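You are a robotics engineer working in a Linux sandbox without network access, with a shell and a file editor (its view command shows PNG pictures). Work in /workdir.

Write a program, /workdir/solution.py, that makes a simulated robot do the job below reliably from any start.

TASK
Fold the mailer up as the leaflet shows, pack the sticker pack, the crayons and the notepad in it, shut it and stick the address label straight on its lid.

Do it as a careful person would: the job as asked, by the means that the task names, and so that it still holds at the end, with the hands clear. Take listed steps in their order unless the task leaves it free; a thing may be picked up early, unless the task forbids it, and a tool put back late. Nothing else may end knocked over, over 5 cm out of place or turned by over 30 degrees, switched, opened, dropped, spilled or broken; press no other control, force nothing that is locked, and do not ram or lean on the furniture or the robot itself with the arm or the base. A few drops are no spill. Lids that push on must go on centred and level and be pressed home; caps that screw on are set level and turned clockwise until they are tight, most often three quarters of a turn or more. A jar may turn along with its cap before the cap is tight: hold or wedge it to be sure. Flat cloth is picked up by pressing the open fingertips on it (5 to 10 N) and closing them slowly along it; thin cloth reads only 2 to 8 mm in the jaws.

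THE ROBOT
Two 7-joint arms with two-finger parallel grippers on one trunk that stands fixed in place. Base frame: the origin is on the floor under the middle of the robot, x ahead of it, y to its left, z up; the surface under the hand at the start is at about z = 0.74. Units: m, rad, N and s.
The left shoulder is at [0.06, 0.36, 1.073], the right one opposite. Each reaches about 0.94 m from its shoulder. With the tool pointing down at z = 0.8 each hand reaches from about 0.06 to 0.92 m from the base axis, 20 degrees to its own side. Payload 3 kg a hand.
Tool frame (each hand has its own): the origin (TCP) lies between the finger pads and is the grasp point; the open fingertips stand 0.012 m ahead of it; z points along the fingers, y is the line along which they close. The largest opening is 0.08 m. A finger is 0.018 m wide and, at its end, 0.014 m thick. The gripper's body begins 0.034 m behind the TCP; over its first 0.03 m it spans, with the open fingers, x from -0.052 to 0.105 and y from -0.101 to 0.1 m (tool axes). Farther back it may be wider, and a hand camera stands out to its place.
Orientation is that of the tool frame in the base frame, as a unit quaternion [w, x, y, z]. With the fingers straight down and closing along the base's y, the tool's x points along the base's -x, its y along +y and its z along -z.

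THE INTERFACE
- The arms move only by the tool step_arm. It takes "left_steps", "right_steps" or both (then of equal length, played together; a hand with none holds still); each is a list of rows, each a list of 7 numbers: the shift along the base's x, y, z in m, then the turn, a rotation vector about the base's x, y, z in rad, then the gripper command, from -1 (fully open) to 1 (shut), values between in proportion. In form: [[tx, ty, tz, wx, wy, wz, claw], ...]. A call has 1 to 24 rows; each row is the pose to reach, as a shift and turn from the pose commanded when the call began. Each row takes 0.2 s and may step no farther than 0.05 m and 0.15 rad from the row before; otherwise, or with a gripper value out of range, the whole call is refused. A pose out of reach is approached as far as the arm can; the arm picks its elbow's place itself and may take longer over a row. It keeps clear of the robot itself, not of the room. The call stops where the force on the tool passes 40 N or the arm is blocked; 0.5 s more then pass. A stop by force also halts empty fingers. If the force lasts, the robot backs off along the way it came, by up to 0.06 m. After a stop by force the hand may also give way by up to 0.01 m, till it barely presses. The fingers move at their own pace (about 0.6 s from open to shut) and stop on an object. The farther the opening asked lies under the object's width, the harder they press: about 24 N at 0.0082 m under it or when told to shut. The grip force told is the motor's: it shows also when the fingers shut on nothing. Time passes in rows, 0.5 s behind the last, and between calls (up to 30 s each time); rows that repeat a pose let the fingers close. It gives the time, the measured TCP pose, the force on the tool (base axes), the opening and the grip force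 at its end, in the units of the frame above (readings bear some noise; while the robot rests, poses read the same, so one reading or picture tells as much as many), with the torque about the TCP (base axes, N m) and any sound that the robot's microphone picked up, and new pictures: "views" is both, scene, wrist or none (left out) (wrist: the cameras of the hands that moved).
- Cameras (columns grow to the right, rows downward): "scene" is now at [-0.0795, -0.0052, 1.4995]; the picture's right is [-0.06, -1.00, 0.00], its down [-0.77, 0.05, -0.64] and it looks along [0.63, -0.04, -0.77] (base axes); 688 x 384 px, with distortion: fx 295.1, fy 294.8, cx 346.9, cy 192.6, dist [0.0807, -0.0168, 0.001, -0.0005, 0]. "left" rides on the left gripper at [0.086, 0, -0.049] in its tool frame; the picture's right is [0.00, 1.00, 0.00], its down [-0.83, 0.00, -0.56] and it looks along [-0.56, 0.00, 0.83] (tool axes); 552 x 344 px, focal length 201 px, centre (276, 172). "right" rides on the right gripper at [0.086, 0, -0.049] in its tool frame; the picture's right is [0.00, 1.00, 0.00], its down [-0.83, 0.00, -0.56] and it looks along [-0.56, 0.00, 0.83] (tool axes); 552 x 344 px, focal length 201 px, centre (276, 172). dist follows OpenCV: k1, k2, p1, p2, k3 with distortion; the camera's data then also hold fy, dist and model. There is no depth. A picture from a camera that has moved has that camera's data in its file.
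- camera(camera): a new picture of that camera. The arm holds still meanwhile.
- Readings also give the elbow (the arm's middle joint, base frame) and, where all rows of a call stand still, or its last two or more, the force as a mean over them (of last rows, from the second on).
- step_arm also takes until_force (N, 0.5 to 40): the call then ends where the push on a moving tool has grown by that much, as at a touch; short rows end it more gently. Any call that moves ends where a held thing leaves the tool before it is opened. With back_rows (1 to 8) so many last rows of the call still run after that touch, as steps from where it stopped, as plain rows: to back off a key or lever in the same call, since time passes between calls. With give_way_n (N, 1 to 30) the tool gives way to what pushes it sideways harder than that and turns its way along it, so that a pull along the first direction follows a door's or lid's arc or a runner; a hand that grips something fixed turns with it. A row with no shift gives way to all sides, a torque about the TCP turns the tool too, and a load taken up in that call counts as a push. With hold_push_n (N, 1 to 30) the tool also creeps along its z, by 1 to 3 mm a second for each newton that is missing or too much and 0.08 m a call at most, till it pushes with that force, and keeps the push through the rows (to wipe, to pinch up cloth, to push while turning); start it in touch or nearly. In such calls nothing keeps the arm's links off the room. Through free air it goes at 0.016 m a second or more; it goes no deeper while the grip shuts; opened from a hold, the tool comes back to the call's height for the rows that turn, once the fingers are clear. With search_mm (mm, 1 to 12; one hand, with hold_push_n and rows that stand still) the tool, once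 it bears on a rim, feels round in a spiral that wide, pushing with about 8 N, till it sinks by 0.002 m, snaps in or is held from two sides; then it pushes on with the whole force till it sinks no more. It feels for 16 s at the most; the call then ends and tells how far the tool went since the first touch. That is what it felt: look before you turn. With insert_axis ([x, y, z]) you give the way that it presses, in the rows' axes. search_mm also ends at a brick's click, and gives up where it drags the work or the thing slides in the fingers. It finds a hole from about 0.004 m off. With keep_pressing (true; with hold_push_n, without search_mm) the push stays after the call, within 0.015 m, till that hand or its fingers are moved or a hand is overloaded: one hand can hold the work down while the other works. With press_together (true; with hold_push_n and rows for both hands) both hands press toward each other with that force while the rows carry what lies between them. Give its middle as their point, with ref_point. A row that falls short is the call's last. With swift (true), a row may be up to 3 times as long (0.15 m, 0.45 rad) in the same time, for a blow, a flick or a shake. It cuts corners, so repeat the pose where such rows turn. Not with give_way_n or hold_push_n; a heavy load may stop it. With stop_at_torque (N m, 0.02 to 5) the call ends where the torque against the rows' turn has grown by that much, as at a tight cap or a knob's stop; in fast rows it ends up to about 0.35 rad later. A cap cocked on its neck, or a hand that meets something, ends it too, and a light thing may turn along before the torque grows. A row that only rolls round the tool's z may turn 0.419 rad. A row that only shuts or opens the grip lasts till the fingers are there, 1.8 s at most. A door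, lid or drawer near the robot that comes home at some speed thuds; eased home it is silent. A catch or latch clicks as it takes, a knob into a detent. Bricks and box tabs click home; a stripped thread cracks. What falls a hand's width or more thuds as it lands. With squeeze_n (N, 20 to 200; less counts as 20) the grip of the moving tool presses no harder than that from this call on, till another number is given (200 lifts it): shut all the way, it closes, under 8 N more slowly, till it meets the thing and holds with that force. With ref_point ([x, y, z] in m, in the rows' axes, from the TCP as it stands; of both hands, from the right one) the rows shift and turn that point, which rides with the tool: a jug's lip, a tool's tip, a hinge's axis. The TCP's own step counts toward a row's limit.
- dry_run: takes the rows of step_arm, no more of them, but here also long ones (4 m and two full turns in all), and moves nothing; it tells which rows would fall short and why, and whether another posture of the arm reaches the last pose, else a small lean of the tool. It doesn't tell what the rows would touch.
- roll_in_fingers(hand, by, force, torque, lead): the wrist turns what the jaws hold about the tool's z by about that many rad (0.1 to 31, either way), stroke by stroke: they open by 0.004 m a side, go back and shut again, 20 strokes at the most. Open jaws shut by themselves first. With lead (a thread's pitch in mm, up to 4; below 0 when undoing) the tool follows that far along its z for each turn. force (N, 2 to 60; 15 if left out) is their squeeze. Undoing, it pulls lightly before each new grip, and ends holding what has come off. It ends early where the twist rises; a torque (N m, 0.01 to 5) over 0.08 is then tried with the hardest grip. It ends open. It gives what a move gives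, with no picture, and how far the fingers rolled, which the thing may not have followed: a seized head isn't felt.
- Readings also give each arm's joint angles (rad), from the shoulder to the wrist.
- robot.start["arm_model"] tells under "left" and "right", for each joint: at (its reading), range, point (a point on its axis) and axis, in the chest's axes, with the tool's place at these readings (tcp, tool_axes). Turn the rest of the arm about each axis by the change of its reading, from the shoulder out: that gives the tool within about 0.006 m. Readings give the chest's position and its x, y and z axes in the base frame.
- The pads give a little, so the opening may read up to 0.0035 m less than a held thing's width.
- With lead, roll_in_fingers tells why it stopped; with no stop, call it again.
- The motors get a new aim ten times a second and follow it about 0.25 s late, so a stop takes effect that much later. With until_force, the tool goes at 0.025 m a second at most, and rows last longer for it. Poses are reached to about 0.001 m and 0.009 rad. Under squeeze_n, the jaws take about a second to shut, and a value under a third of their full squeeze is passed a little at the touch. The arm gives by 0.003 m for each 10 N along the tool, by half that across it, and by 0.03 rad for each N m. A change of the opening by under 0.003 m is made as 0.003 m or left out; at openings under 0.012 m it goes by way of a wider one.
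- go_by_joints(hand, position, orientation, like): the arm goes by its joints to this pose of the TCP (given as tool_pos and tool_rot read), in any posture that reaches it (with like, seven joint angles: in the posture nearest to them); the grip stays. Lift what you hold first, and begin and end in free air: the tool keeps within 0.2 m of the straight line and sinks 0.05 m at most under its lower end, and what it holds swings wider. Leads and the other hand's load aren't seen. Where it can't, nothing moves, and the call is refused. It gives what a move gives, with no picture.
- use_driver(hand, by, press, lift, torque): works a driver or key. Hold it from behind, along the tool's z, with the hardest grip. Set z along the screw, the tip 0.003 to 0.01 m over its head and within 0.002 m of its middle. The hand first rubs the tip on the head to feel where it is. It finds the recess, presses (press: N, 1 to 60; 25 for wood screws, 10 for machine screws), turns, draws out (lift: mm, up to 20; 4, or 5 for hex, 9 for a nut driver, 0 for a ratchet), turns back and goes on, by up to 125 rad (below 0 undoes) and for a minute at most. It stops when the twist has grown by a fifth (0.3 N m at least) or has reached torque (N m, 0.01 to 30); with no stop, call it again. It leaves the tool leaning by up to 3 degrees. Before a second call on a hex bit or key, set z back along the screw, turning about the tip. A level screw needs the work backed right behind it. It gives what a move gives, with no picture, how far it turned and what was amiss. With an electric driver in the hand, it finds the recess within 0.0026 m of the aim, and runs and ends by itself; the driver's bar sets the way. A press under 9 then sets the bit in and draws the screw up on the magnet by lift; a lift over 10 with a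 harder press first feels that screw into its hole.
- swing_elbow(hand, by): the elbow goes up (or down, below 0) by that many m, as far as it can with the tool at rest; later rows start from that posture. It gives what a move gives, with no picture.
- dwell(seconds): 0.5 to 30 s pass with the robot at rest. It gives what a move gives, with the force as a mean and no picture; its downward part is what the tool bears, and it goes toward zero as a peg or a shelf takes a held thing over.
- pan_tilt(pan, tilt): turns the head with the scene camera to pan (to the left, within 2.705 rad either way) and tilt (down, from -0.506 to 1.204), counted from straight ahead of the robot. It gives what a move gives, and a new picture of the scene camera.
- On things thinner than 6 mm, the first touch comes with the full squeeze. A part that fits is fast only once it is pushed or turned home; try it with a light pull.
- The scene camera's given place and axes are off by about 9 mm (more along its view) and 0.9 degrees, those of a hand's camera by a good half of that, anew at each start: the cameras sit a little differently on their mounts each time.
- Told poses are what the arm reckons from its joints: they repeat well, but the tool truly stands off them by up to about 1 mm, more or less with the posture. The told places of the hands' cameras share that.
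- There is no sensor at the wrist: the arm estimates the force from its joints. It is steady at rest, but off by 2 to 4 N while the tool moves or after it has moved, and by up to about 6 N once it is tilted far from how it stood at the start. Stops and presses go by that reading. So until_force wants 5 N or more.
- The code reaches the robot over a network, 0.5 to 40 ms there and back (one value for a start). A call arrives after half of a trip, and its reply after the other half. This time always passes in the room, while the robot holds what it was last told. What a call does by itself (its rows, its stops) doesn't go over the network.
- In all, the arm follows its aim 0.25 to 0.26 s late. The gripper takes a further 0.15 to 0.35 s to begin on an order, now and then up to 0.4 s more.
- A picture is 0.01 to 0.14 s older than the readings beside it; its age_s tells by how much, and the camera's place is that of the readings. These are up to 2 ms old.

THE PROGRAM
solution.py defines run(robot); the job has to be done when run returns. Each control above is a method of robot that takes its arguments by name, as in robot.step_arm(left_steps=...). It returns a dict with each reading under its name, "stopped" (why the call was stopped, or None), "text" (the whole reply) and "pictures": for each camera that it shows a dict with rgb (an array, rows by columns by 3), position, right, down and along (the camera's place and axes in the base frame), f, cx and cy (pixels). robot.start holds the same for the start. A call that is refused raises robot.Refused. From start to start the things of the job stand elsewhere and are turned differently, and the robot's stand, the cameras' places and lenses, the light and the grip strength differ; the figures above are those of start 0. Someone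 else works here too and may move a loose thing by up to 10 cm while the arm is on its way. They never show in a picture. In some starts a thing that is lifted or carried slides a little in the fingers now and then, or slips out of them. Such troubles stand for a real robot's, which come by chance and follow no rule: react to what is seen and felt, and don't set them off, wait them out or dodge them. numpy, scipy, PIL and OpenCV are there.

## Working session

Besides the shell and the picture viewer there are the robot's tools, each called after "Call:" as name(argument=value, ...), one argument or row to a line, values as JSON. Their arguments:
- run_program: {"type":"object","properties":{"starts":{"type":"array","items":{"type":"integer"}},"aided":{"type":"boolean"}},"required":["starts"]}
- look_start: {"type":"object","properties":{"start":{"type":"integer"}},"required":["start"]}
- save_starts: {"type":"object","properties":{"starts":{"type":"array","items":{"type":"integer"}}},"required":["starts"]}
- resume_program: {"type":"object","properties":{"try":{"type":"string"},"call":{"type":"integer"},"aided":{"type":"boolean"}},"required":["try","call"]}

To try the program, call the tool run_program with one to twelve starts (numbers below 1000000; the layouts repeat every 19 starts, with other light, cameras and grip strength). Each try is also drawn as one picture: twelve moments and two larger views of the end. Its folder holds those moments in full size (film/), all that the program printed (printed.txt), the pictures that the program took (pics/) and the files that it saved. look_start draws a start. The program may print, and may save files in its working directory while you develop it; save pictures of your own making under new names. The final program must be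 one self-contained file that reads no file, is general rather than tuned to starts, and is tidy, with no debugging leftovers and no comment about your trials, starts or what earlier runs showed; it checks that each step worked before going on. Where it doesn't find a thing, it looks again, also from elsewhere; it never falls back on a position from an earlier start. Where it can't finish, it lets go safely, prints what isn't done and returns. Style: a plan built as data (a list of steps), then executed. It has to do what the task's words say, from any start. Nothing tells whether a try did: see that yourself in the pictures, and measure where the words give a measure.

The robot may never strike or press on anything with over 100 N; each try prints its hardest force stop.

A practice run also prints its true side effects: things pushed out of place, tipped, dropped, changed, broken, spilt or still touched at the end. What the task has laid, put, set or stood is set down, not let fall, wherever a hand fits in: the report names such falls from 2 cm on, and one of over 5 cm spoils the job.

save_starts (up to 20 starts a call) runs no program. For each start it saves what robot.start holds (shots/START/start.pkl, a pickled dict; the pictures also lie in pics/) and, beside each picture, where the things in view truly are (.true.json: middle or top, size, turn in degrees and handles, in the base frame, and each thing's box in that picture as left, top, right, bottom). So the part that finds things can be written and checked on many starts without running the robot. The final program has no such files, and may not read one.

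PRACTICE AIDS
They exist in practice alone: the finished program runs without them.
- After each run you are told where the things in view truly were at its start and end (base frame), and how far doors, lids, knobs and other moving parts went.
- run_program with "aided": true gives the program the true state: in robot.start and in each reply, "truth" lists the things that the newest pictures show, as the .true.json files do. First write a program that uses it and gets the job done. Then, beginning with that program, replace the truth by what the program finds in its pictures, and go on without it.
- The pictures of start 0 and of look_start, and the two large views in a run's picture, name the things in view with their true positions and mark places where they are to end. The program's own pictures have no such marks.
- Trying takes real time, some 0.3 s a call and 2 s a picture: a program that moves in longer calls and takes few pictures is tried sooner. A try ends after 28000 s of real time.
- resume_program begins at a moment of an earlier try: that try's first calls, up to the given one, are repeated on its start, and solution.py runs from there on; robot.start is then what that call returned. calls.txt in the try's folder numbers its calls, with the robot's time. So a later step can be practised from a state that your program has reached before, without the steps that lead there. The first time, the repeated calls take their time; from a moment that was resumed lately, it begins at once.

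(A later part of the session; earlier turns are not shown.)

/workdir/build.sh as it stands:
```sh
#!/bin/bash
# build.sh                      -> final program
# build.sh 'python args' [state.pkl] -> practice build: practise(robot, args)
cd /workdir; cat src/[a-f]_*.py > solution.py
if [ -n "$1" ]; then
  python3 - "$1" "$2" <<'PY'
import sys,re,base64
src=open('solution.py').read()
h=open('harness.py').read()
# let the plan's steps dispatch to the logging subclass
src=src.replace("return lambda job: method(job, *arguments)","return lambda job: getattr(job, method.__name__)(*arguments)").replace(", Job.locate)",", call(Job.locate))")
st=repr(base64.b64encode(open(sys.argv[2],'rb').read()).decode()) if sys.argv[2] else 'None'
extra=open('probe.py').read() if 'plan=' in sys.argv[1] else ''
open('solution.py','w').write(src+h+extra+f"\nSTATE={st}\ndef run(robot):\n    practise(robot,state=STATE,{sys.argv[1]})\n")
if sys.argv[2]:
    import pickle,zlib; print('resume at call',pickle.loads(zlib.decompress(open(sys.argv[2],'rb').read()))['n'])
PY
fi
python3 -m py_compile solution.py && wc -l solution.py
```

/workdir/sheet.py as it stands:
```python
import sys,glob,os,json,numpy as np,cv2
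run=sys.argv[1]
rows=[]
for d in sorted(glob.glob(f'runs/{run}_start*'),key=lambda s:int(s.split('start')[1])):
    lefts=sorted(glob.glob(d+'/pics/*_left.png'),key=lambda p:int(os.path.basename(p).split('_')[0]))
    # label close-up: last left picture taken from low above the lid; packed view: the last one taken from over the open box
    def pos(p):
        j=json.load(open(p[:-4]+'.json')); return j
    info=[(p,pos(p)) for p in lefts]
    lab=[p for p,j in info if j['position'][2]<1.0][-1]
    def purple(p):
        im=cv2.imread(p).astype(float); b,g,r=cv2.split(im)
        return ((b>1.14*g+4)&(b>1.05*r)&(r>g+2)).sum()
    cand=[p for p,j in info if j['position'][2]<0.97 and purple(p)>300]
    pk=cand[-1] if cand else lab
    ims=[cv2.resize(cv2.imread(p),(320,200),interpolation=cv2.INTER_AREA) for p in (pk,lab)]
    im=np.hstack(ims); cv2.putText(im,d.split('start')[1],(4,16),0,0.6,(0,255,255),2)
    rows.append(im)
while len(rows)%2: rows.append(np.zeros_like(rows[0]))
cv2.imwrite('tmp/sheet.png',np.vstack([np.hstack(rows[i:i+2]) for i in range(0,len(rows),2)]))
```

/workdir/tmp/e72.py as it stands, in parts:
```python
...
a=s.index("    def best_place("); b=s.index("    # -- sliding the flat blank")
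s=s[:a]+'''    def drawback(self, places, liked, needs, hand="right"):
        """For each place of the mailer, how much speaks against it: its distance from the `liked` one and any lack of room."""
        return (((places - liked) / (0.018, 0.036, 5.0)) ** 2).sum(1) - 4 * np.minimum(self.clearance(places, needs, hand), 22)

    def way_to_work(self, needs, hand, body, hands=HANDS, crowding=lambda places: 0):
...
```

```bash
cd /workdir && python3 sheet.py 081; cat crop.py; grep -v 'step_arm$\|camera$' runs/081_start126/calls.txt | cut -c1-220 | head -70; ls runs/081_start126/pics/*.png | xargs -n1 basename | tr '\n' ' '
```

```text
"""crop.py run first last cams cols [x y w h scale]"""
import sys,glob,os,cv2,numpy as np
run=glob.glob(f'/workdir/runs/{sys.argv[1]}*')[0]; a,b=map(int,sys.argv[2:4]); cams=sys.argv[4].split(','); cols=int(sys.argv[5])
box=list(map(float,sys.argv[6:11])) or [250,110,200,170,2]
calls=[int(l.split()[0]) for l in open(run+'/calls.txt') if l.split()[-1] in('camera','pan_tilt')]
files=[f for f in sorted(glob.glob(run+'/pics/*.png'),key=lambda f:int(os.path.basename(f).split('_')[0])) if not os.path.basename(f).startswith('000')]
ims=[]; x,y,w,h=map(int,box[:4]); W,H=int(w*box[4]),int(h*box[4])
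for n,f in zip(calls[::-1],files[::-1]):
    c=os.path.basename(f)[:-4].split('_')[1]
    if a<=n<=b and c in cams:
        im=cv2.imread(f); im=im[y:y+h,x:x+w] if c=='scene' else im[::-1,::-1]
        im=np.ascontiguousarray(cv2.resize(im,(W,H),interpolation=cv2.INTER_CUBIC)); cv2.putText(im,f'{n}',(3,16),0,.6,(0,0,255),2); ims.insert(0,im)
while len(ims)%cols: ims.append(np.zeros_like(ims[0]))
cv2.imwrite('/workdir/tmp/a.png',np.vstack([np.hstack(ims[i:i+cols]) for i in range(0,len(ims),cols)]))
2 3.4 s pan_tilt
26 29.2 s go_by_joints
27 32.0 s go_by_joints
42 50.7 s go_by_joints
43 53.0 s go_by_joints
58 67.5 s go_by_joints
59 69.7 s go_by_joints
80 97.9 s go_by_joints
83 102.9 s go_by_joints
102 147.5 s dwell
105 153.7 s go_by_joints
106 155.8 s go_by_joints
127 207.2 s dwell
132 217.0 s go_by_joints
133 219.6 s go_by_joints
139 223.1 s swing_elbow
140 226.5 s go_by_joints
156 241.9 s swing_elbow
164 256.4 s go_by_joints
173 273.4 s go_by_joints
179 283.5 s go_by_joints
185 288.9 s go_by_joints
213 328.4 s go_by_joints
214 331.5 s go_by_joints
220 339.5 s go_by_joints
226 345.6 s go_by_joints
244 368.6 s go_by_joints
263 395.5 s swing_elbow
279 427.1 s go_by_joints
285 434.9 s go_by_joints
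291 438.2 s swing_elbow
292 440.5 s go_by_joints
308 458.0 s swing_elbow
326 493.9 s go_by_joints
337 504.3 s go_by_joints
355 519.6 s swing_elbow
360 522.9 s swing_elbow
366 533.4 s go_by_joints
385 549.8 s swing_elbow
393 559.6 s go_by_joints
394 560.5 s go_by_joints
413 576.8 s swing_elbow
423 589.7 s go_by_joints
446 609.9 s swing_elbow
452 619.3 s go_by_joints
478 649.8 s go_by_joints
479 650.7 s go_by_joints
503 679.6 s swing_elbow
504 682.6 s go_by_joints
558 749.9 s go_by_joints
559 753.7 s go_by_joints
568 762.2 s go_by_joints
603 815.6 s go_by_joints
610 822.6 s go_by_joints
657 869.2 s go_by_joints
000_left.png 000_right.png 000_scene.png 002_scene.png 003_scene.png 004_left.png 005_right.png 009_left.png 010_right.png 015_left.png 016_right.png 020_scene.png 021_left.png 022_right.png 034_scene.png 035_left.png 036_right.png 041_scene.png 042_left.png 043_right.png 053_scene.png 054_left.png 055_right.png 059_scene.png 060_left.png 061_right.png 071_scene.png 072_left.png 073_right.png 078_scene.png 079_left.png 080_right.png 099_scene.png 100_left.png 101_right.png 110_scene.png 111_left.png 112_right.png 127_scene.png 128_left.png 129_right.png 133_scene.png 134_left.png 135_right.png 157_scene.png 158_left.png 159_right.png 164_scene.png 165_left.png 166_right.png 172_scene.png 173_right.png 196_right.png 199_scene.png 200_right.png 205_scene.png 206_left.png 207_right.png 211_scene.png 212_left.png 213_right.png 219_scene.png 220_left.png 245_left.png 248_scene.png 249_left.png 250_right.png 254_scene.png 255_left.png 256_right.png 261_scene.png 262_left.png 269_left.png 272_scene.png 273_left.png 277_scene.png 278_left.png 309_scene.png 310_left.png 315_scene.png 316_left.png 317_right.png 322_scene.png 323_left.png 324_right.png 330_scene.png 331_right.png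 357_scene.png 358_right.png 362_scene.png 363_right.png 368_scene.png 369_left.png 370_right.png 371_left.png 372_scene.png 375_left.png 385_scene.png 386_left.png 387_right.png 393_left.png 397_scene.png 398_left.png 399_right.png 400_left.png 401_scene.png 404_left.png 415_scene.png 416_left.png 417_right.png 426_scene.png 427_left.png 428_right.png 429_left.png 430_scene.png 433_left.png 443_scene.png 444_left.png 445_right.png 450_left.png 454_scene.png 455_left.png 456_right.png 457_left.png 458_scene.png 462_left.png 471_scene.png 472_left.png 473_right.png 479_left.png 483_scene.png 484_left.png 485_right.png 487_scene.png 488_left.png 489_right.png 492_scene.png 493_left.png 494_right.png 510_scene.png 511_left.png 512_right.png 516_scene.png 517_left.png 518_right.png 535_scene.png 536_left.png 537_right.png 545_scene.png 546_left.png 547_right.png 554_scene.png 555_left.png 556_right.png 587_left.png 591_scene.png 592_left.png 593_right.png 596_right.png 605_scene.png 606_left.png 607_right.png 616_left.png 638_left.png 640_left.png 643_scene.png 644_left.png 645_right.png 685_left.png 688_left.png 691_scene.png 692_left.png 693_right.png 
```

View /workdir/tmp/sheet.png

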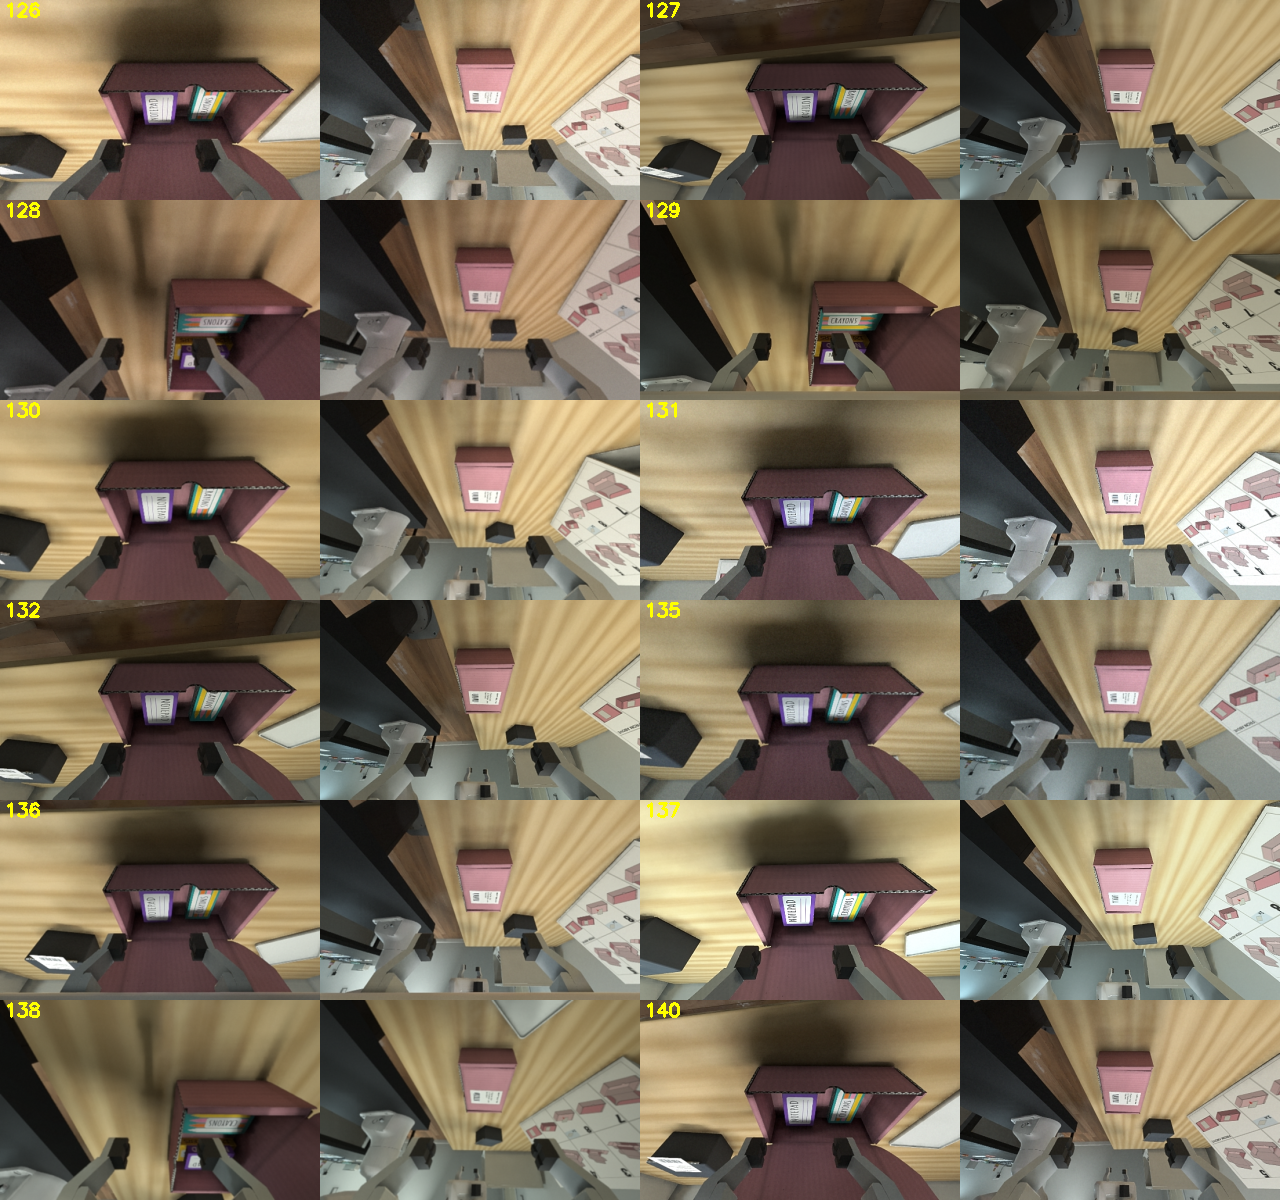

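View /workdir/runs/081_start126/film.png

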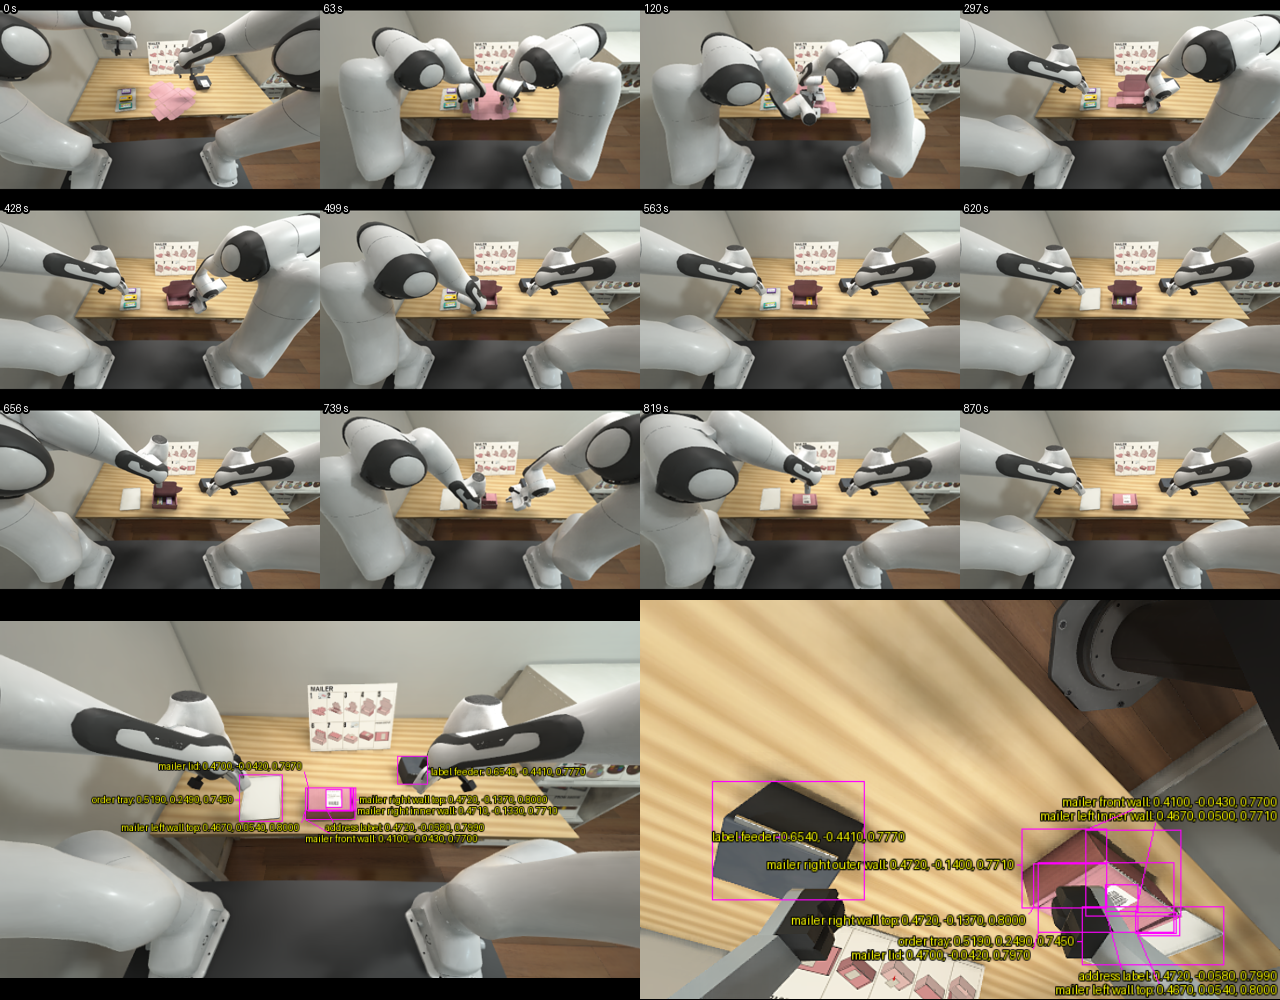

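```bash
cd /workdir && python3 - <<'EOF'
import cv2,numpy as np,glob,os
d='runs/081_start126/pics/'
names=['404_left','415_scene','416_left','426_scene','429_left','433_left']
ims=[]
for n in names:
    im=cv2.imread(d+n+'.png')
    if 'scene' in n: im=im[110:260,220:460]
    im=cv2.resize(im,(426,266)); cv2.putText(im,n,(4,16),0,.6,(0,0,255),2); ims.append(im)
cv2.imwrite('tmp/a.png',np.vstack([np.hstack(ims[:3]),np.hstack(ims[3:])]))
EOF
ls runs/081_start130/pics/*.png | xargs -n1 basename | tr '\n' ' ' | cut -c1100-1800; sed -n '222,250p' runs/081_start126/calls.txt | tr '\n' ';'
```

```text
cene.png 326_left.png 334_scene.png 335_left.png 336_right.png 341_left.png 345_scene.png 346_left.png 347_right.png 348_left.png 349_scene.png 351_left.png 359_scene.png 360_left.png 361_right.png 366_left.png 370_scene.png 371_left.png 372_right.png 373_left.png 374_scene.png 376_left.png 385_scene.png 386_left.png 387_right.png 388_left.png 389_scene.png 391_left.png 398_scene.png 399_left.png 400_right.png 406_left.png 410_scene.png 411_left.png 412_right.png 414_scene.png 415_left.png 416_right.png 419_scene.png 420_left.png 421_right.png 437_scene.png 438_left.png 439_right.png 443_scene.png 444_left.png 445_right.png 462_scene.png 463_left.png 464_right.png 472_scene.png 473_left.png 4
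222 341.4 s camera;223 341.4 s camera;224 341.4 s camera;225 342.5 s step_arm;226 345.6 s go_by_joints;227 347.0 s step_arm;228 347.0 s camera;229 347.0 s camera;230 347.1 s camera;231 348.2 s step_arm;232 350.1 s step_arm;233 351.4 s step_arm;234 352.3 s step_arm;235 352.3 s camera;236 352.4 s camera;237 354.9 s step_arm;238 359.4 s step_arm;239 362.1 s step_arm;240 363.2 s step_arm;241 364.4 s step_arm;242 365.8 s step_arm;243 365.8 s camera;244 368.6 s go_by_joints;245 369.7 s step_arm;246 369.7 s camera;247 369.7 s camera;248 371.9 s step_arm;249 373.2 s step_arm;250 374.1 s step_arm;
```

View /workdir/tmp/a.png

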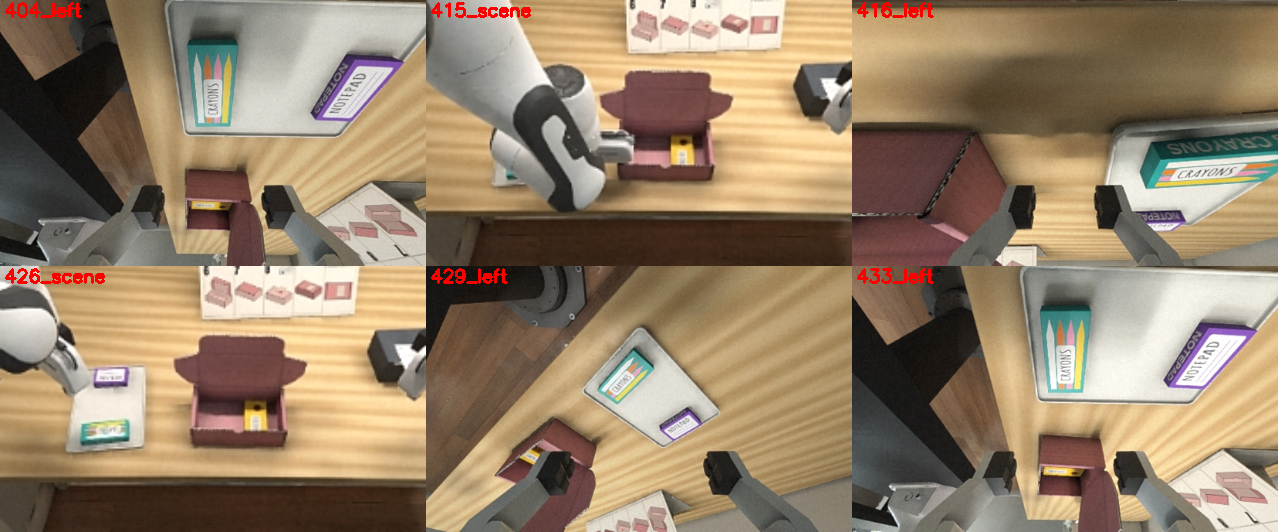

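```bash
cd /workdir && cat harness.py | head -120; awk '/== 6 roll/,/== 8 stand/' runs/079_start86/full.txt | cut -c1-250
```

```text
# ================================================================ PRACTICE HARNESS
import pickle, zlib, base64, time, traceback
_f=lambda v:','.join(f'{x:.0f}' for x in v)
_ab=lambda n:''.join(w[0] for w in n.split()).upper()+('n' if 'inner' in n else '')
class Counting:
    def __init__(s,robot,job,n): s._r=robot; s.n=n; s._job=job; s.start=robot.start; s.Refused=robot.Refused
    def __getattr__(s,k):
        f=getattr(s._r,k)
        def g(**a):
            try: r=f(**a)
            except s._r.Refused as e: s._job.log('REFUSED',k,str(e)[:300]); raise
            s.n+=1; s._job.logcall(k,a,r); return r
        return g
class Logged(Job):
    soft=True; watch={}; stepno=0; busy=False
    KEEP=('gains','unsure','mounts','bends','edge','items','label','mailer','holder','lean','loads')
    def __init__(s,robot,state=None):
        s.logf=open('log.txt','w'); s.fullf=open('full.txt','w'); s.T={}; s.fresh={}; s.t=0
        st=pickle.loads(zlib.decompress(base64.b64decode(state))) if state else None
        c=Counting(robot,s,st['n'] if st else 0)
        if st: c.start={**st['start'],**{k:v for k,v in robot.start.items()}}
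        Job.__init__(s,c)
        if st:
            un=lambda v:Frame(*v[1:]) if isinstance(v,tuple) and len(v) and isinstance(v[0],str) and v[0]=='F' else Pose(*v[1:]) if isinstance(v,tuple) and len(v) and isinstance(v[0],str) and v[0]=='P' else {k:un(x) for k,x in v.items()} if isinstance(v,dict) else tuple(map(un,v)) if isinstance(v,tuple) else v
            for k,v in st['job'].items(): setattr(s,k,un(v))
            s.arms.aim=un(st['aim']); s.room=Room.__new__(Room); s.room.gaps=[g.astype(float) for g in st['gaps']]
    def dump(s,name):
        pk=lambda v:('F',v.origin.tolist(),v.yaw,v.side) if isinstance(v,Frame) else ('P',*v) if isinstance(v,Pose) else {k:pk(x) for k,x in v.items()} if isinstance(v,dict) else tuple(map(pk,v)) if isinstance(v,tuple) else v
        if s.room: open(name,'wb').write(zlib.compress(pickle.dumps(dict(n=s.robot.n,job={k:pk(getattr(s,k)) for k in s.KEEP if hasattr(s,k)},aim=pk(s.arms.aim),gaps=[np.clip(g,-120,120).astype(np.int8) for g in s.room.gaps],start={k:v for k,v in s.robot.start.items() if k not in('pictures','truth')}))))
    def log(s,*a): print(*a,file=s.logf,flush=True); print(*a,file=s.fullf,flush=True)
    def state(s,r):
        m=s.mailer; o=[]
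        for h in HANDS:
            ax=Rotation.from_quat(np.roll(r[h+'_tool_rot'],-1)).as_matrix()
            o.append(f"{h[0]} {_f(m.local(np.array(r[h+'_tool_pos'])+ax[:,2]*.012))} F {_f(np.array(r[h+'_wrist_force'])@m.axes)} o{1000*r[h+'_opening']:.1f}"+(f" g{r[h+'_grip_force']:.0f}" if r[h+'_grip_force']>2 else ''))
        return ' | '.join(o)
    def logcall(s,k,a,r):
        T=r.get('truth') or []
        if isinstance(T,dict): T=T.get('things',T)
        if k=='camera':
            for t in T: s.T[t['name']]=s.fresh[t['name']]=t
        if k in('camera','dry_run') or 'left_tool_pos' not in r: return
        s.t=r['time']; t=r.get('text','')
        extra=[l for l in t.split('\n') if l.strip() and not l.startswith(('time','left_','right_','chest','head pan','stopped','stops so far')) and 'joints allow' not in l and 'icture' not in l]
        if k in('swing_elbow','go_by_joints','pan_tilt'): extra=[]
        fr=sys._getframe(2); names=[]
        while fr and len(names)<2:
            if 'Job' in fr.f_code.co_qualname or 'Bench' in fr.f_code.co_qualname: names.append(f'{fr.f_code.co_name}:{fr.f_lineno}')
            fr=fr.f_back
        line=f"{s.robot.n} t={s.t:.0f} {'' if k=='step_arm' else k+' '}{names[0] if names else ''} {s.state(r)} {(r.get('stopped') or '')[:90]} {' '.join(extra)[:160]}"
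        big=max(np.linalg.norm(r[h+'_wrist_force']) for h in HANDS)>30
        if extra or r.get('stopped') or big: s.log(line)
        else: print(line,file=s.fullf,flush=True)
        print('      q',*[np.round(r[h+'_joint angles'],1) for h in HANDS],file=s.fullf)
        if k=='step_arm' and not s.busy and (cams:=next((s.watch[w] for w in (s.stepno,*[n.split(':')[0] for n in names]) if w in s.watch),None)):
            s.busy=True; s.fresh={}
            for c in cams: s.robot.camera(camera=c)
            print('      #',s.robot.n,s.truth(),file=s.fullf,flush=True); s.busy=False
    def truth(s):
        o=[]; F=s.mailer
        if 'mailer' in s.fresh:
            m=s.fresh['mailer']; F=Frame([*m['centre'][:2],.74],m['yaw']); o.append(f"M[{_f(s.mailer.local(m['centre']))} y{wrap(m['yaw']-s.mailer.yaw):.1f} t{m['tilt']}]")
        for n in ('order tray','label feeder'):
            if n in s.fresh:
                c=np.array(s.fresh[n]['centre'][:2]); c0=s.__dict__.setdefault('was',{}).setdefault(n,c)
                if np.linalg.norm(c-c0)>.003: o.append(f'PUSHED {n} {_f(1000*(c-c0))}'); s.was[n]=c
        if 'mailer back wall' not in s.fresh:
            for n in ('mailer lid','mailer left back ear','mailer right back ear'):
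                if n in s.fresh and 'pivot' in s.fresh[n]:
                    p=F.local(s.fresh[n]['pivot']); o.append(f"bw~{np.degrees(np.arctan2(p[2]-1.5,p[1]-59)):.0f}"); break
        for n,t in sorted(s.fresh.items()):
            if 'now' in t and abs(t['now'])>2 and not (s.stepno>8 and abs(t['now']-90)<4 and 'lid' not in n and 'tuck' not in n): o.append(f"{_ab(n[7:])}={t['now']:.0f}")
            elif n in (*ITEMS,'address label') and 'centre' in t and (np.abs(F.local(t['centre'])[:2])<(130,100)).all(): o.append(f"{n[:4]}[{_f(F.local(t['centre']))} y{wrap(t.get('yaw',0)-F.yaw,180):.0f} t{t.get('tilt')}]")
        return ' '.join(o)
    def look(s,*c): s.fresh={}; return Job.look(s,*c)
    def _match(s,*a):
        r=Job._match(s,*a); s.shares.append(round(float(r[2]),2)); return r
    def locate(s,*g):
        s.shares=[]
        try: Job.locate(s,*g)
        except Trouble as e:
            s.log('  LOCATE FAILED',e,s.shares,s.truth())
            if not(s.soft and 'mailer' in s.fresh and 'clearly' in str(e)): raise
            m=s.fresh['mailer']; s.mailer=Frame([*m['centre'][:2],.74],m['yaw']); s.bends.update({n[7:]:t['now'] for n,t in s.fresh.items() if 'now' in t})
        s.log(f"  #{s.robot.n} t={s.t:.0f} at {s.mailer.origin[0]:.3f},{s.mailer.origin[1]:.3f},{wrap(s.mailer.yaw+90):.0f} {s.shares}",' '.join(f'{_ab(n)}:{s.bends[n]:.0f}' for n in dict.fromkeys([*g,'back wall','lid','base']) if s.bends.get(n)),'||',s.truth())
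    def require(s,names):
        try: Job.require(s,names)
        except Trouble as e:
            tr=[s.fresh.get('mailer '+n,{}).get('now') for n in names]
            if not(s.soft and 'only' in str(e) and all(v is not None and v>=least for v,least in zip(tr,names.values()))): raise
            s.log('  FALSE ALARM',e); s.bends.update(zip(names,tr))
    def require_packed(s,name):
        try: Job.require_packed(s,name)
        except Trouble as e:
            t=s.fresh.get(name)
            if not(s.soft and 'in the box' in str(e) and t and (np.abs(s.mailer.local(t['centre'])[:2])<(75,45)).all()): raise
            s.log('  FALSE ALARM',e); s.arms.go("left", s.item_grip(s.mailer, (-260, -50, 120), WIDEST)); s.locate()
    def seek_item(s,name,views=()):
        Job.seek_item(s,name,views); t=s.T.get(name)
        if t and s.stepno: s.log(f"  {name} err {_f(s.items[name].local(t['centre']))} y{wrap(t['yaw']-90-s.items[name].yaw,180):.0f}")
    def sight_label(s,plane,*a):
        r=Job.sight_label(s,plane,*a); t=s.T.get('address label')
        s.log('  sight',None if r is None else np.round(r,1),f"true {np.round(plane.local(t['centre']),1)} y{wrap(t['yaw']-s.mailer.yaw,180):.1f} t{t.get('tilt')}" if t else ''); return r
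    def seek_label(s,views=()):
        Job.seek_label(s,views); t=s.T.get('address label')
        if t: s.log(f"  label err {np.round(s.label.local(t['centre']),1)} y{wrap(t['yaw']-s.label.yaw,180):.1f}")
import sys
def practise(robot,first=0,last=99,state=None,watch={},soft=True,tries=2,plan=None):
    global TRIES
    TRIES=tries; job=Logged(robot,state); job.watch=watch; job.soft=soft
    def marked(k,step):
        def action(j):
            j.stepno=k; j.log(f'== {k} {step.what} (call {j.robot.n}, t={j.t:.0f}{", AGAIN" if j.attempt else ""})')
            if not j.attempt: j.dump(f'state{k:02d}.pkl')
            guard(step.action,j)
        def guard(f,j):
            try: f(j)
            except Trouble as e: j.log('  TROUBLE',e); raise
== 6 roll the left side over the ears (call 204, t=313)
205 t=316 carry:994 l -403,-20,200 F -1,1,0 o79.6 | r 31,-50,41 F -1,-1,-1 o2.7 g27  
      q [ 0.6 -0.4 -0.4  2.8 -0.2  0.7 -0.3] [ 0.8  0.3 -0.4  2.6  1.4  0.7 -2.7]
206 t=317 carry:997 l -363,14,201 F -1,1,0 o79.6 | r 66,-58,38 F -3,-4,16 o2.7 g27  
      q [ 0.6 -0.4 -0.4  2.8 -0.2  0.7 -0.3] [ 0.8  0.3 -0.4  2.5  1.4  0.7 -2.7]
207 t=318 retire:764 l -363,14,201 F -1,1,0 o79.6 | r 66,-58,38 F -3,-4,17 o2.7 g27  
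      q [ 0.6 -0.4 -0.4  2.8 -0.2  0.7 -0.3] [ 0.8  0.3 -0.4  2.5  1.4  0.7 -2.7]
  #209 t=318 at 0.473,-0.090,9 [0.96] BW:70 L:11 || M[2,2,1 y0.5 t0] BW=72 FW=90 LBE=83 LFE=77 L=9 RBE=83 RFE=79
210 t=319 raise_side:1201 l -309,-8,166 F 1,0,1 o79.6 | r 66,-57,38 F -3,-4,17 o2.7 g27  
      q [ 0.8 -0.3 -0.5  2.8  0.2  0.4 -0.3] [ 0.8  0.3 -0.4  2.5  1.4  0.7 -2.7]
211 t=320 raise_side:1201 l -256,-25,133 F 0,1,1 o79.6 | r 66,-57,38 F -3,-4,16 o2.7 g27  
      q [ 1.3 -0.1 -0.8  2.8  1.2  0.3 -0.7] [ 0.8  0.3 -0.4  2.5  1.4  0.7 -2.7]
212 t=322 raise_side:1201 l -202,-42,101 F 1,0,-0 o79.6 | r 66,-57,38 F -2,-4,16 o2.7 g27  
      q [ 1.4  0.1 -0.9  2.7  1.9  0.6 -1. ] [ 0.8  0.3 -0.4  2.5  1.4  0.7 -2.7]
213 t=323 raise_side:1202 l -202,-42,41 F -0,0,0 o79.6 | r 66,-59,79 F -2,-1,-1 o2.7 g27  
      q [ 1.4  0.4 -0.8  2.6  2.1  0.8 -1.1] [ 0.8  0.2 -0.4  2.6  1.3  0.7 -2.6]
214 t=324 swing_elbow raise_side:1202 l -202,-42,41 F -0,1,-0 o79.6 | r 66,-59,79 F -2,-1,-1 o2.7 g27  
      q [ 1.2  0.4 -0.6  2.6  2.   0.8 -1.1] [ 0.8  0.2 -0.4  2.6  1.3  0.7 -2.6]
215 t=326 raise_side:1203 l -176,-42,41 F 1,0,-0 o79.6 | r 66,-59,79 F -2,-1,-1 o2.7 g27  
      q [ 1.2  0.4 -0.6  2.6  2.1  0.7 -1.1] [ 0.8  0.2 -0.4  2.6  1.3  0.7 -2.6]
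216 t=327 raise_side:1204 l -169,-43,51 F 0,1,-1 o80.0 | r 66,-59,44 F -2,-1,0 o2.7 g27  
      q [ 1.2  0.3 -0.6  2.6  2.   0.7 -1.1] [ 0.8  0.3 -0.4  2.6  1.4  0.7 -2.7]
217 t=329 raise_side:1205 l -170,-43,51 F 1,1,-1 o80.0 | r 66,-58,38 F -2,-3,10 o2.7 g27  
      q [ 1.2  0.3 -0.6  2.6  2.   0.7 -1.1] [ 0.8  0.3 -0.4  2.6  1.5  0.7 -2.7]
218 t=333 raise_side:1207 l -77,-9,94 F -2,1,0 o60.8 | r 67,-57,38 F -1,-1,10 o2.7 g27  
      q [ 1.3  0.4 -0.5  2.3  1.4  0.4 -0.3] [ 0.8  0.3 -0.4  2.6  1.5  0.7 -2.7]
219 t=335 raise_side:1208 l -131,-29,78 F 1,-0,0 o78.8 | r 67,-57,38 F -1,-1,9 o2.7 g27  
      q [ 1.2  0.3 -0.5  2.5  2.   0.6 -0.9] [ 0.8  0.3 -0.4  2.5  1.5  0.7 -2.7]
220 t=338 square_back_wall:1217 l -65,146,186 F 1,0,-0 o0.0 g21 | r 67,-57,38 F -2,-2,9 o2.7 g27  
      q [ 1.1  0.5 -0.6  2.   1.4  0.8 -0.4] [ 0.8  0.3 -0.4  2.5  1.5  0.7 -2.7]
221 t=339 swing_elbow square_back_wall:1217 l -65,146,186 F 0,0,1 o0.0 g21 | r 67,-57,38 F -1,-2,9 o2.7 g27  
      q [ 0.9  0.4 -0.4  2.   1.4  0.7 -0.4] [ 0.8  0.3 -0.4  2.5  1.5  0.7 -2.7]
222 t=342 square_back_wall:1218 l -67,25,186 F -2,4,-0 o0.0 g21 | r 67,-59,38 F 1,-5,10 o2.7 g27  
      q [ 1.   0.2 -0.3  2.3  1.5  0.5 -0.5] [ 0.8  0.3 -0.4  2.6  1.5  0.7 -2.7]
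223 t=344 square_back_wall:1219 l -65,102,186 F -0,-1,0 o0.0 g21 | r 67,-58,38 F -1,-3,11 o2.7 g27  
      q [ 0.9  0.3 -0.4  2.1  1.4  0.6 -0.4] [ 0.8  0.3 -0.4  2.5  1.4  0.7 -2.7]
224 t=345 square_back_wall:1220 l -175,101,187 F 3,1,0 o0.0 g21 | r 67,-58,38 F -0,-2,9 o2.7 g27  
      q [ 0.8  0.2 -0.4  2.4  1.3  0.7 -0.5] [ 0.8  0.3 -0.4  2.5  1.4  0.7 -2.7]
225 t=346 roller:1227 l -202,48,168 F 0,1,1 o15.2 | r 67,-58,38 F -0,-1,9 o2.7 g27  
      q [ 0.9  0.  -0.4  2.5  0.7  0.5  0. ] [ 0.8  0.3 -0.4  2.5  1.5  0.7 -2.7]
226 t=348 roller:1227 l -225,-6,69 F 1,0,1 o30.0 | r 67,-58,38 F -1,-2,10 o2.7 g27  
      q [ 0.9  0.2 -0.3  2.6  0.2  0.3  0.5] [ 0.8  0.3 -0.4  2.5  1.4  0.7 -2.7]
227 t=353 roller:1227 l -97,-6,52 F -0,1,6 o64.7 | r 68,-58,38 F 2,-2,10 o2.7 g27  
      q [ 1.   0.4 -0.3  2.3  0.3  0.4  0.7] [ 0.8  0.3 -0.4  2.5  1.4  0.7 -2.7]
228 t=355 roller:1227 l -94,-6,21 F 1,0,3 o65.1 | r 68,-58,38 F 1,-2,10 o2.7 g27  
      q [ 1.   0.5 -0.2  2.3  0.3  0.4  0.7] [ 0.8  0.3 -0.4  2.5  1.4  0.7 -2.7]
229 t=357 roller:1227 l -92,-7,22 F 8,0,0 o19.9 g5 | r 64,-58,38 F -7,-0,9 o2.7 g27  
      q [ 1.   0.5 -0.2  2.2  0.3  0.4  0.7] [ 0.8  0.3 -0.4  2.5  1.5  0.7 -2.7]
230 t=358 roller:1227 l -96,-6,23 F -2,0,3 o9.0 g28 | r 65,-58,38 F -4,-1,9 o2.7 g27  
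      q [ 1.   0.5 -0.2  2.3  0.3  0.4  0.7] [ 0.8  0.3 -0.4  2.5  1.5  0.7 -2.7]
231 t=361 roller:1227 l -95,-5,21 F -5,-4,20 o9.4 g18 | r 65,-58,38 F -3,-1,8 o2.7 g27  heard: click, click
      q [ 1.   0.5 -0.2  2.3  0.3  0.4  0.7] [ 0.8  0.3 -0.4  2.5  1.5  0.7 -2.7]
232 t=362 roller:1227 l -95,-5,20 F -0,0,4 o9.4 g27 | r 65,-58,38 F -4,-1,8 o2.7 g27  
      q [ 1.   0.5 -0.2  2.3  0.3  0.4  0.7] [ 0.8  0.3 -0.4  2.5  1.5  0.7 -2.7]
233 t=363 roller:1227 l -95,-6,21 F -0,1,1 o18.3 | r 65,-58,38 F -4,-1,9 o2.7 g27  
      q [ 1.   0.5 -0.2  2.3  0.3  0.4  0.7] [ 0.8  0.3 -0.4  2.5  1.5  0.7 -2.7]
234 t=365 roller:1227 l -93,-6,15 F -1,-0,14 o18.3 | r 66,-58,38 F -3,1,4 o2.7 g27  
      q [ 1.   0.5 -0.2  2.2  0.3  0.4  0.7] [ 0.8  0.3 -0.4  2.5  1.5  0.7 -2.7]
235 t=366 roller:1227 l -95,-7,90 F -0,0,1 o30.0 | r 66,-58,38 F -1,-0,6 o2.7 g27  
      q [ 1.   0.4 -0.3  2.3  0.2  0.5  0.8] [ 0.8  0.3 -0.4  2.5  1.5  0.7 -2.7]
236 t=368 roller:1227 l -230,-7,141 F -1,0,1 o60.1 | r 66,-58,38 F -0,-1,6 o2.7 g27  
      q [ 1.  -0.  -0.4  2.6 -0.   0.5  0.7] [ 0.8  0.3 -0.4  2.5  1.5  0.7 -2.7]
237 t=370 go_by_joints retire:762 l -413,18,250 F 0,-0,0 o60.1 | r 66,-58,38 F -1,-1,4 o2.7 g27  
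      q [ 0.6 -0.5 -0.5  2.7 -0.3  0.9 -0.4] [ 0.8  0.3 -0.4  2.6  1.5  0.7 -2.7]
238 t=371 retire:764 l -364,10,200 F 0,0,1 o80.0 | r 66,-58,38 F -1,-1,4 o2.7 g27  
      q [ 0.6 -0.4 -0.4  2.8 -0.2  0.7 -0.3] [ 0.8  0.3 -0.4  2.6  1.5  0.7 -2.7]
  #240 t=371 at 0.473,-0.091,9 [0.94] LOW:91 BW:86 L:13 || M[1,1,2 y-0.2 t0] BW=88 FW=90 LFE=90 LIWn=97 LOW=90 LWT=82 L=9 RBE=83 RFE=79
== 7 roll the right side over the ears (call 240, t=371)
241 t=373 let_go:1005 l -364,8,200 F 0,0,1 o80.0 | r 67,-58,38 F -1,-3,-2 o56.2  
      q [ 0.6 -0.4 -0.4  2.8 -0.2  0.7 -0.3] [ 0.8  0.3 -0.4  2.6  1.4  0.7 -2.7]
242 t=375 let_go:1007 l -364,8,200 F -1,1,1 o80.0 | r 101,-102,116 F -1,-2,-2 o56.2  
      q [ 0.6 -0.4 -0.4  2.8 -0.2  0.7 -0.3] [ 0.8 -0.1 -0.5  2.8  1.1  0.7 -2.4]
243 t=378 go_by_joints retire:762 l -364,8,200 F 0,-0,0 o80.0 | r 367,-110,250 F 0,1,-1 o56.2  
      q [ 0.6 -0.4 -0.4  2.8 -0.2  0.7 -0.3] [ 0.3 -0.5 -0.6  2.7 -0.4  0.9 -0.7]
244 t=379 retire:764 l -364,8,200 F 0,-1,1 o80.0 | r 317,-102,200 F -0,-0,-0 o80.0  
      q [ 0.6 -0.4 -0.4  2.8 -0.2  0.7 -0.3] [ 0.4 -0.4 -0.6  2.8 -0.3  0.7 -0.6]
  #247 t=379 at 0.473,-0.092,9 [0.97] BW:86 L:12 || M[1,1,1 y-0.5 t0] bw~86 LWT=82 RBE=83 RFE=79
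248 t=380 take_hold:981 l -373,-39,250 F -0,0,1 o80.0 | r 316,-104,200 F 1,-1,-1 o80.0  
      q [ 0.6 -0.7 -0.3  2.8 -0.2  0.9 -0.2] [ 0.4 -0.4 -0.6  2.8 -0.3  0.7 -0.6]
249 t=381 swing_elbow take_hold:981 l -373,-39,250 F 0,1,2 o80.0 | r 316,-104,200 F 0,-1,-0 o80.0  
      q [ 0.4 -0.6 -0.1  2.8 -0.1  0.9 -0.3] [ 0.4 -0.4 -0.6  2.8 -0.3  0.7 -0.6]
250 t=384 go_by_joints take_hold:982 l -115,-102,114 F -1,0,0 o80.0 | r 316,-104,200 F 1,-0,-0 o80.0  
      q [ 1.7  0.2 -0.8  2.5  0.3  0.5 -0.7] [ 0.4 -0.4 -0.6  2.8 -0.3  0.7 -0.6]
251 t=386 approach:860 l -80,-77,84 F -0,0,0 o56.2 | r 316,-104,200 F 1,-0,1 o80.0  
      q [ 1.5  0.4 -0.6  2.4  0.5  0.5 -0.9] [ 0.4 -0.4 -0.6  2.8 -0.3  0.7 -0.6]
255 t=387 take_hold:984 l -80,-59,34 F -0,-0,2 o56.2 | r 316,-104,200 F -0,-1,0 o80.0  
      q [ 1.4  0.5 -0.5  2.3  0.6  0.4 -1. ] [ 0.4 -0.4 -0.6  2.8 -0.3  0.7 -0.6]
256 t=388 take_hold:986 l -80,-59,34 F -0,0,2 o2.7 g27 | r 316,-104,200 F -0,-1,0 o80.0  
      q [ 1.4  0.5 -0.5  2.3  0.6  0.4 -1. ] [ 0.4 -0.4 -0.6  2.8 -0.3  0.7 -0.6]
257 t=391 carry:994 l -168,-32,36 F -0,1,0 o2.7 g28 | r 237,-90,200 F 0,0,-1 o80.0  
      q [ 1.3  0.4 -0.5  2.5  0.6  0.3 -1.3] [ 0.5 -0.4 -0.5  2.8 -0.3  0.7 -0.4]
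258 t=392 carry:997 l -79,-59,36 F -3,-2,13 o2.7 g27 | r 330,-50,200 F -0,0,-1 o80.0  
      q [ 1.3  0.4 -0.5  2.5  0.6  0.3 -1.3] [ 0.5 -0.4 -0.5  2.8 -0.3  0.7 -0.4]
259 t=393 retire:764 l -79,-58,36 F -3,-2,14 o2.7 g27 | r 330,-50,200 F -0,-0,-1 o80.0  
      q [ 1.3  0.4 -0.5  2.5  0.6  0.3 -1.3] [ 0.5 -0.4 -0.5  2.8 -0.3  0.7 -0.4]
  #261 t=393 at 0.473,-0.011,0 [0.97] BW:86 L:13 || M[1,1,2 y-0.1 t0] BW=88 FW=90 LIWn=97 LOW=90 LWT=82 L=9 RBE=83 RFE=79
262 t=394 raise_side:1201 l -81,-57,36 F -3,-2,16 o2.7 g27 | r 281,-48,162 F -0,-1,-0 o80.0  
      q [ 1.3  0.4 -0.5  2.5  0.6  0.3 -1.3] [ 0.7 -0.3 -0.6  2.8  0.2  0.5 -0.5]
263 t=396 raise_side:1201 l -81,-57,36 F -1,-0,12 o2.7 g27 | r 233,-44,125 F 0,-2,-1 o80.0  
      q [ 1.3  0.4 -0.5  2.5  0.6  0.3 -1.3] [ 1.1 -0.1 -0.9  2.7  1.   0.6 -0.9]
264 t=396 raise_side:1201 l -81,-57,36 F -2,-1,17 o2.7 g27 | r 202,-42,100 F -2,-2,0 o80.0  
      q [ 1.3  0.4 -0.5  2.5  0.6  0.3 -1.3] [ 1.1  0.2 -0.9  2.7  1.4  0.9 -1. ]
265 t=398 raise_side:1202 l -80,-59,74 F 0,-0,-1 o2.7 g27 | r 202,-42,41 F -2,-3,-1 o80.0  
      q [ 1.4  0.3 -0.6  2.5  0.4  0.4 -1.2] [ 1.   0.4 -0.8  2.6  1.6  1.  -1.2]
266 t=400 swing_elbow raise_side:1202 l -80,-59,74 F 1,0,-0 o2.7 g27 | r 202,-42,41 F -2,-2,-1 o80.0  
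      q [ 1.4  0.3 -0.6  2.5  0.4  0.4 -1.2] [ 0.5  0.3 -0.3  2.6  1.5  0.8 -1.2]
267 t=401 raise_side:1203 l -80,-59,74 F 1,0,-0 o2.7 g27 | r 176,-42,41 F -2,-2,-1 o80.0  
      q [ 1.4  0.3 -0.6  2.5  0.4  0.4 -1.2] [ 0.6  0.3 -0.3  2.6  1.6  0.8 -1.2]
268 t=403 raise_side:1204 l -79,-59,40 F -1,1,1 o2.7 g27 | r 169,-42,51 F -0,-1,-2 o80.0  
      q [ 1.3  0.4 -0.5  2.5  0.6  0.3 -1.3] [ 0.6  0.3 -0.3  2.6  1.6  0.8 -1.2]
269 t=404 raise_side:1205 l -80,-59,36 F -2,-2,14 o2.7 g28 | r 169,-42,51 F 0,-1,-2 o80.0  
      q [ 1.3  0.4 -0.5  2.5  0.6  0.3 -1.3] [ 0.6  0.3 -0.3  2.6  1.6  0.8 -1.2]
270 t=409 raise_side:1207 l -79,-58,36 F -3,-1,12 o2.7 g27 | r 77,-9,95 F 0,-1,-1 o60.5  
      q [ 1.3  0.4 -0.5  2.5  0.6  0.3 -1.3] [ 0.8  0.2 -0.2  2.5  1.2  0.4 -0.5]
271 t=411 raise_side:1208 l -79,-58,36 F -3,-2,15 o2.7 g27 | r 132,-29,78 F -1,-1,-1 o78.8  
      q [ 1.3  0.4 -0.5  2.5  0.6  0.3 -1.3] [ 0.6  0.2 -0.2  2.6  1.5  0.7 -1. ]
272 t=412 roller:1227 l -79,-58,36 F -3,-2,16 o2.7 g27 | r 181,-18,113 F -1,-1,-1 o54.2  
      q [ 1.3  0.4 -0.5  2.5  0.6  0.3 -1.3] [ 0.7  0.1 -0.3  2.6  0.9  0.5 -0.4]
273 t=414 roller:1227 l -79,-58,36 F -0,-1,15 o2.7 g27 | r 225,-6,69 F 0,0,1 o30.0  
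      q [ 1.3  0.4 -0.5  2.5  0.6  0.3 -1.3] [ 0.6  0.2 -0.3  2.6  0.2  0.3  0.2]
274 t=419 roller:1227 l -80,-58,36 F -2,-2,16 o2.7 g27 | r 98,-6,51 F -0,-1,3 o64.7  
      q [ 1.3  0.4 -0.5  2.5  0.6  0.3 -1.3] [ 0.6  0.3 -0.   2.5  0.   0.3  0.5]
275 t=421 roller:1227 l -80,-58,36 F -3,-2,17 o2.7 g27 | r 94,-6,21 F -2,-1,1 o65.1  
      q [ 1.3  0.4 -0.5  2.5  0.6  0.3 -1.3] [ 0.5  0.4  0.   2.4 -0.   0.3  0.6]
276 t=423 roller:1227 l -79,-58,36 F 1,0,14 o2.7 g27 | r 92,-7,21 F -8,-2,-0 o20.3 g11  
      q [ 1.3  0.4 -0.5  2.5  0.6  0.3 -1.3] [ 0.5  0.4  0.1  2.4 -0.1  0.3  0.6]
277 t=425 roller:1227 l -79,-58,36 F -0,1,14 o2.7 g27 | r 97,-6,23 F 3,0,2 o9.4 g27  
      q [ 1.3  0.4 -0.5  2.5  0.6  0.3 -1.3] [ 0.5  0.4  0.1  2.4 -0.1  0.3  0.6]
278 t=427 roller:1227 l -79,-58,36 F -0,1,12 o2.7 g26 | r 97,-5,19 F 7,-5,20 o9.4 g17  heard: click, click
      q [ 1.3  0.4 -0.5  2.5  0.6  0.3 -1.3] [ 0.5  0.4  0.1  2.4 -0.1  0.3  0.6]
279 t=428 roller:1227 l -79,-58,36 F -3,-1,17 o2.7 g26 | r 96,-5,19 F 4,0,2 o9.4 g27  
      q [ 1.3  0.4 -0.5  2.5  0.6  0.3 -1.3] [ 0.5  0.4  0.1  2.4 -0.1  0.3  0.6]
280 t=430 roller:1227 l -79,-58,36 F -1,1,12 o2.7 g27 | r 94,-6,21 F -1,-0,1 o18.3  
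      q [ 1.3  0.4 -0.5  2.5  0.6  0.3 -1.3] [ 0.5  0.4  0.1  2.4 -0.1  0.3  0.6]
281 t=432 roller:1227 l -79,-58,36 F 0,2,10 o2.7 g27 | r 94,-6,15 F -0,-6,16 o18.3  
      q [ 1.3  0.4 -0.5  2.5  0.6  0.3 -1.3] [ 0.5  0.4  0.1  2.4 -0.1  0.3  0.6]
282 t=433 roller:1227 l -79,-58,36 F -2,1,16 o2.7 g27 | r 95,-7,90 F 0,0,-1 o30.0  
      q [ 1.3  0.4 -0.5  2.5  0.6  0.3 -1.3] [ 0.4  0.2  0.1  2.5 -0.1  0.4  0.6]
283 t=434 roller:1227 l -79,-58,36 F -2,-0,17 o2.7 g27 | r 231,-7,140 F -0,-1,-0 o60.1  
      q [ 1.3  0.4 -0.5  2.5  0.6  0.3 -1.3] [ 0.3 -0.   0.   2.7  0.   0.5  0.3]
284 t=436 retire:764 l -79,-58,36 F -1,1,12 o2.7 g27 | r 279,-29,170 F -1,-1,-1 o70.2  
      q [ 1.3  0.4 -0.5  2.5  0.6  0.3 -1.3] [ 0.2 -0.2 -0.1  2.7 -0.   0.6 -0.2]
285 t=437 retire:764 l -79,-58,36 F 0,0,15 o2.7 g27 | r 330,-51,200 F -1,-1,-0 o80.0  
      q [ 1.3  0.4 -0.5  2.5  0.6  0.3 -1.3] [ 0.2 -0.4 -0.2  2.8 -0.1  0.7 -0.6]
  #287 t=437 at 0.473,-0.011,0 [0.97] ROW:88 BW:84 L:14 || M[2,1,2 y-0.3 t0] BW=89 FW=90 LIWn=97 LOW=90 LWT=82 L=7 RFE=90 RIWn=90 RWT=89
== 8 stand the box clear of the tray (call 287, t=437)
```

```bash
cd /workdir && sed -n 120,150p harness.py; python3 - <<'EOF'
import re,glob
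EOF
./build.sh "first=6,last=7,soft=False,tries=3,watch={'roller':['scene','left','right']}" runs/079_start86/state06.pkl
```

```text
            except Trouble as e: j.log('  TROUBLE',e); raise
        def check(j):
            if step.check:
                j.dump(f'state{k:02d}c.pkl'); guard(step.check,j)
        return step._replace(action=action,check=check)
    try: undone=execute(job,[marked(k,p) for k,p in enumerate(plan or PLAN)][first:last+1])
    except Exception: job.log(traceback.format_exc()); raise
    job.log('END',f'call {job.robot.n} t={job.t:.0f}',[u.what for u in undone][:1]); job.dump('stateEND.pkl')
    return job
resume at call 204
1730 solution.py
```

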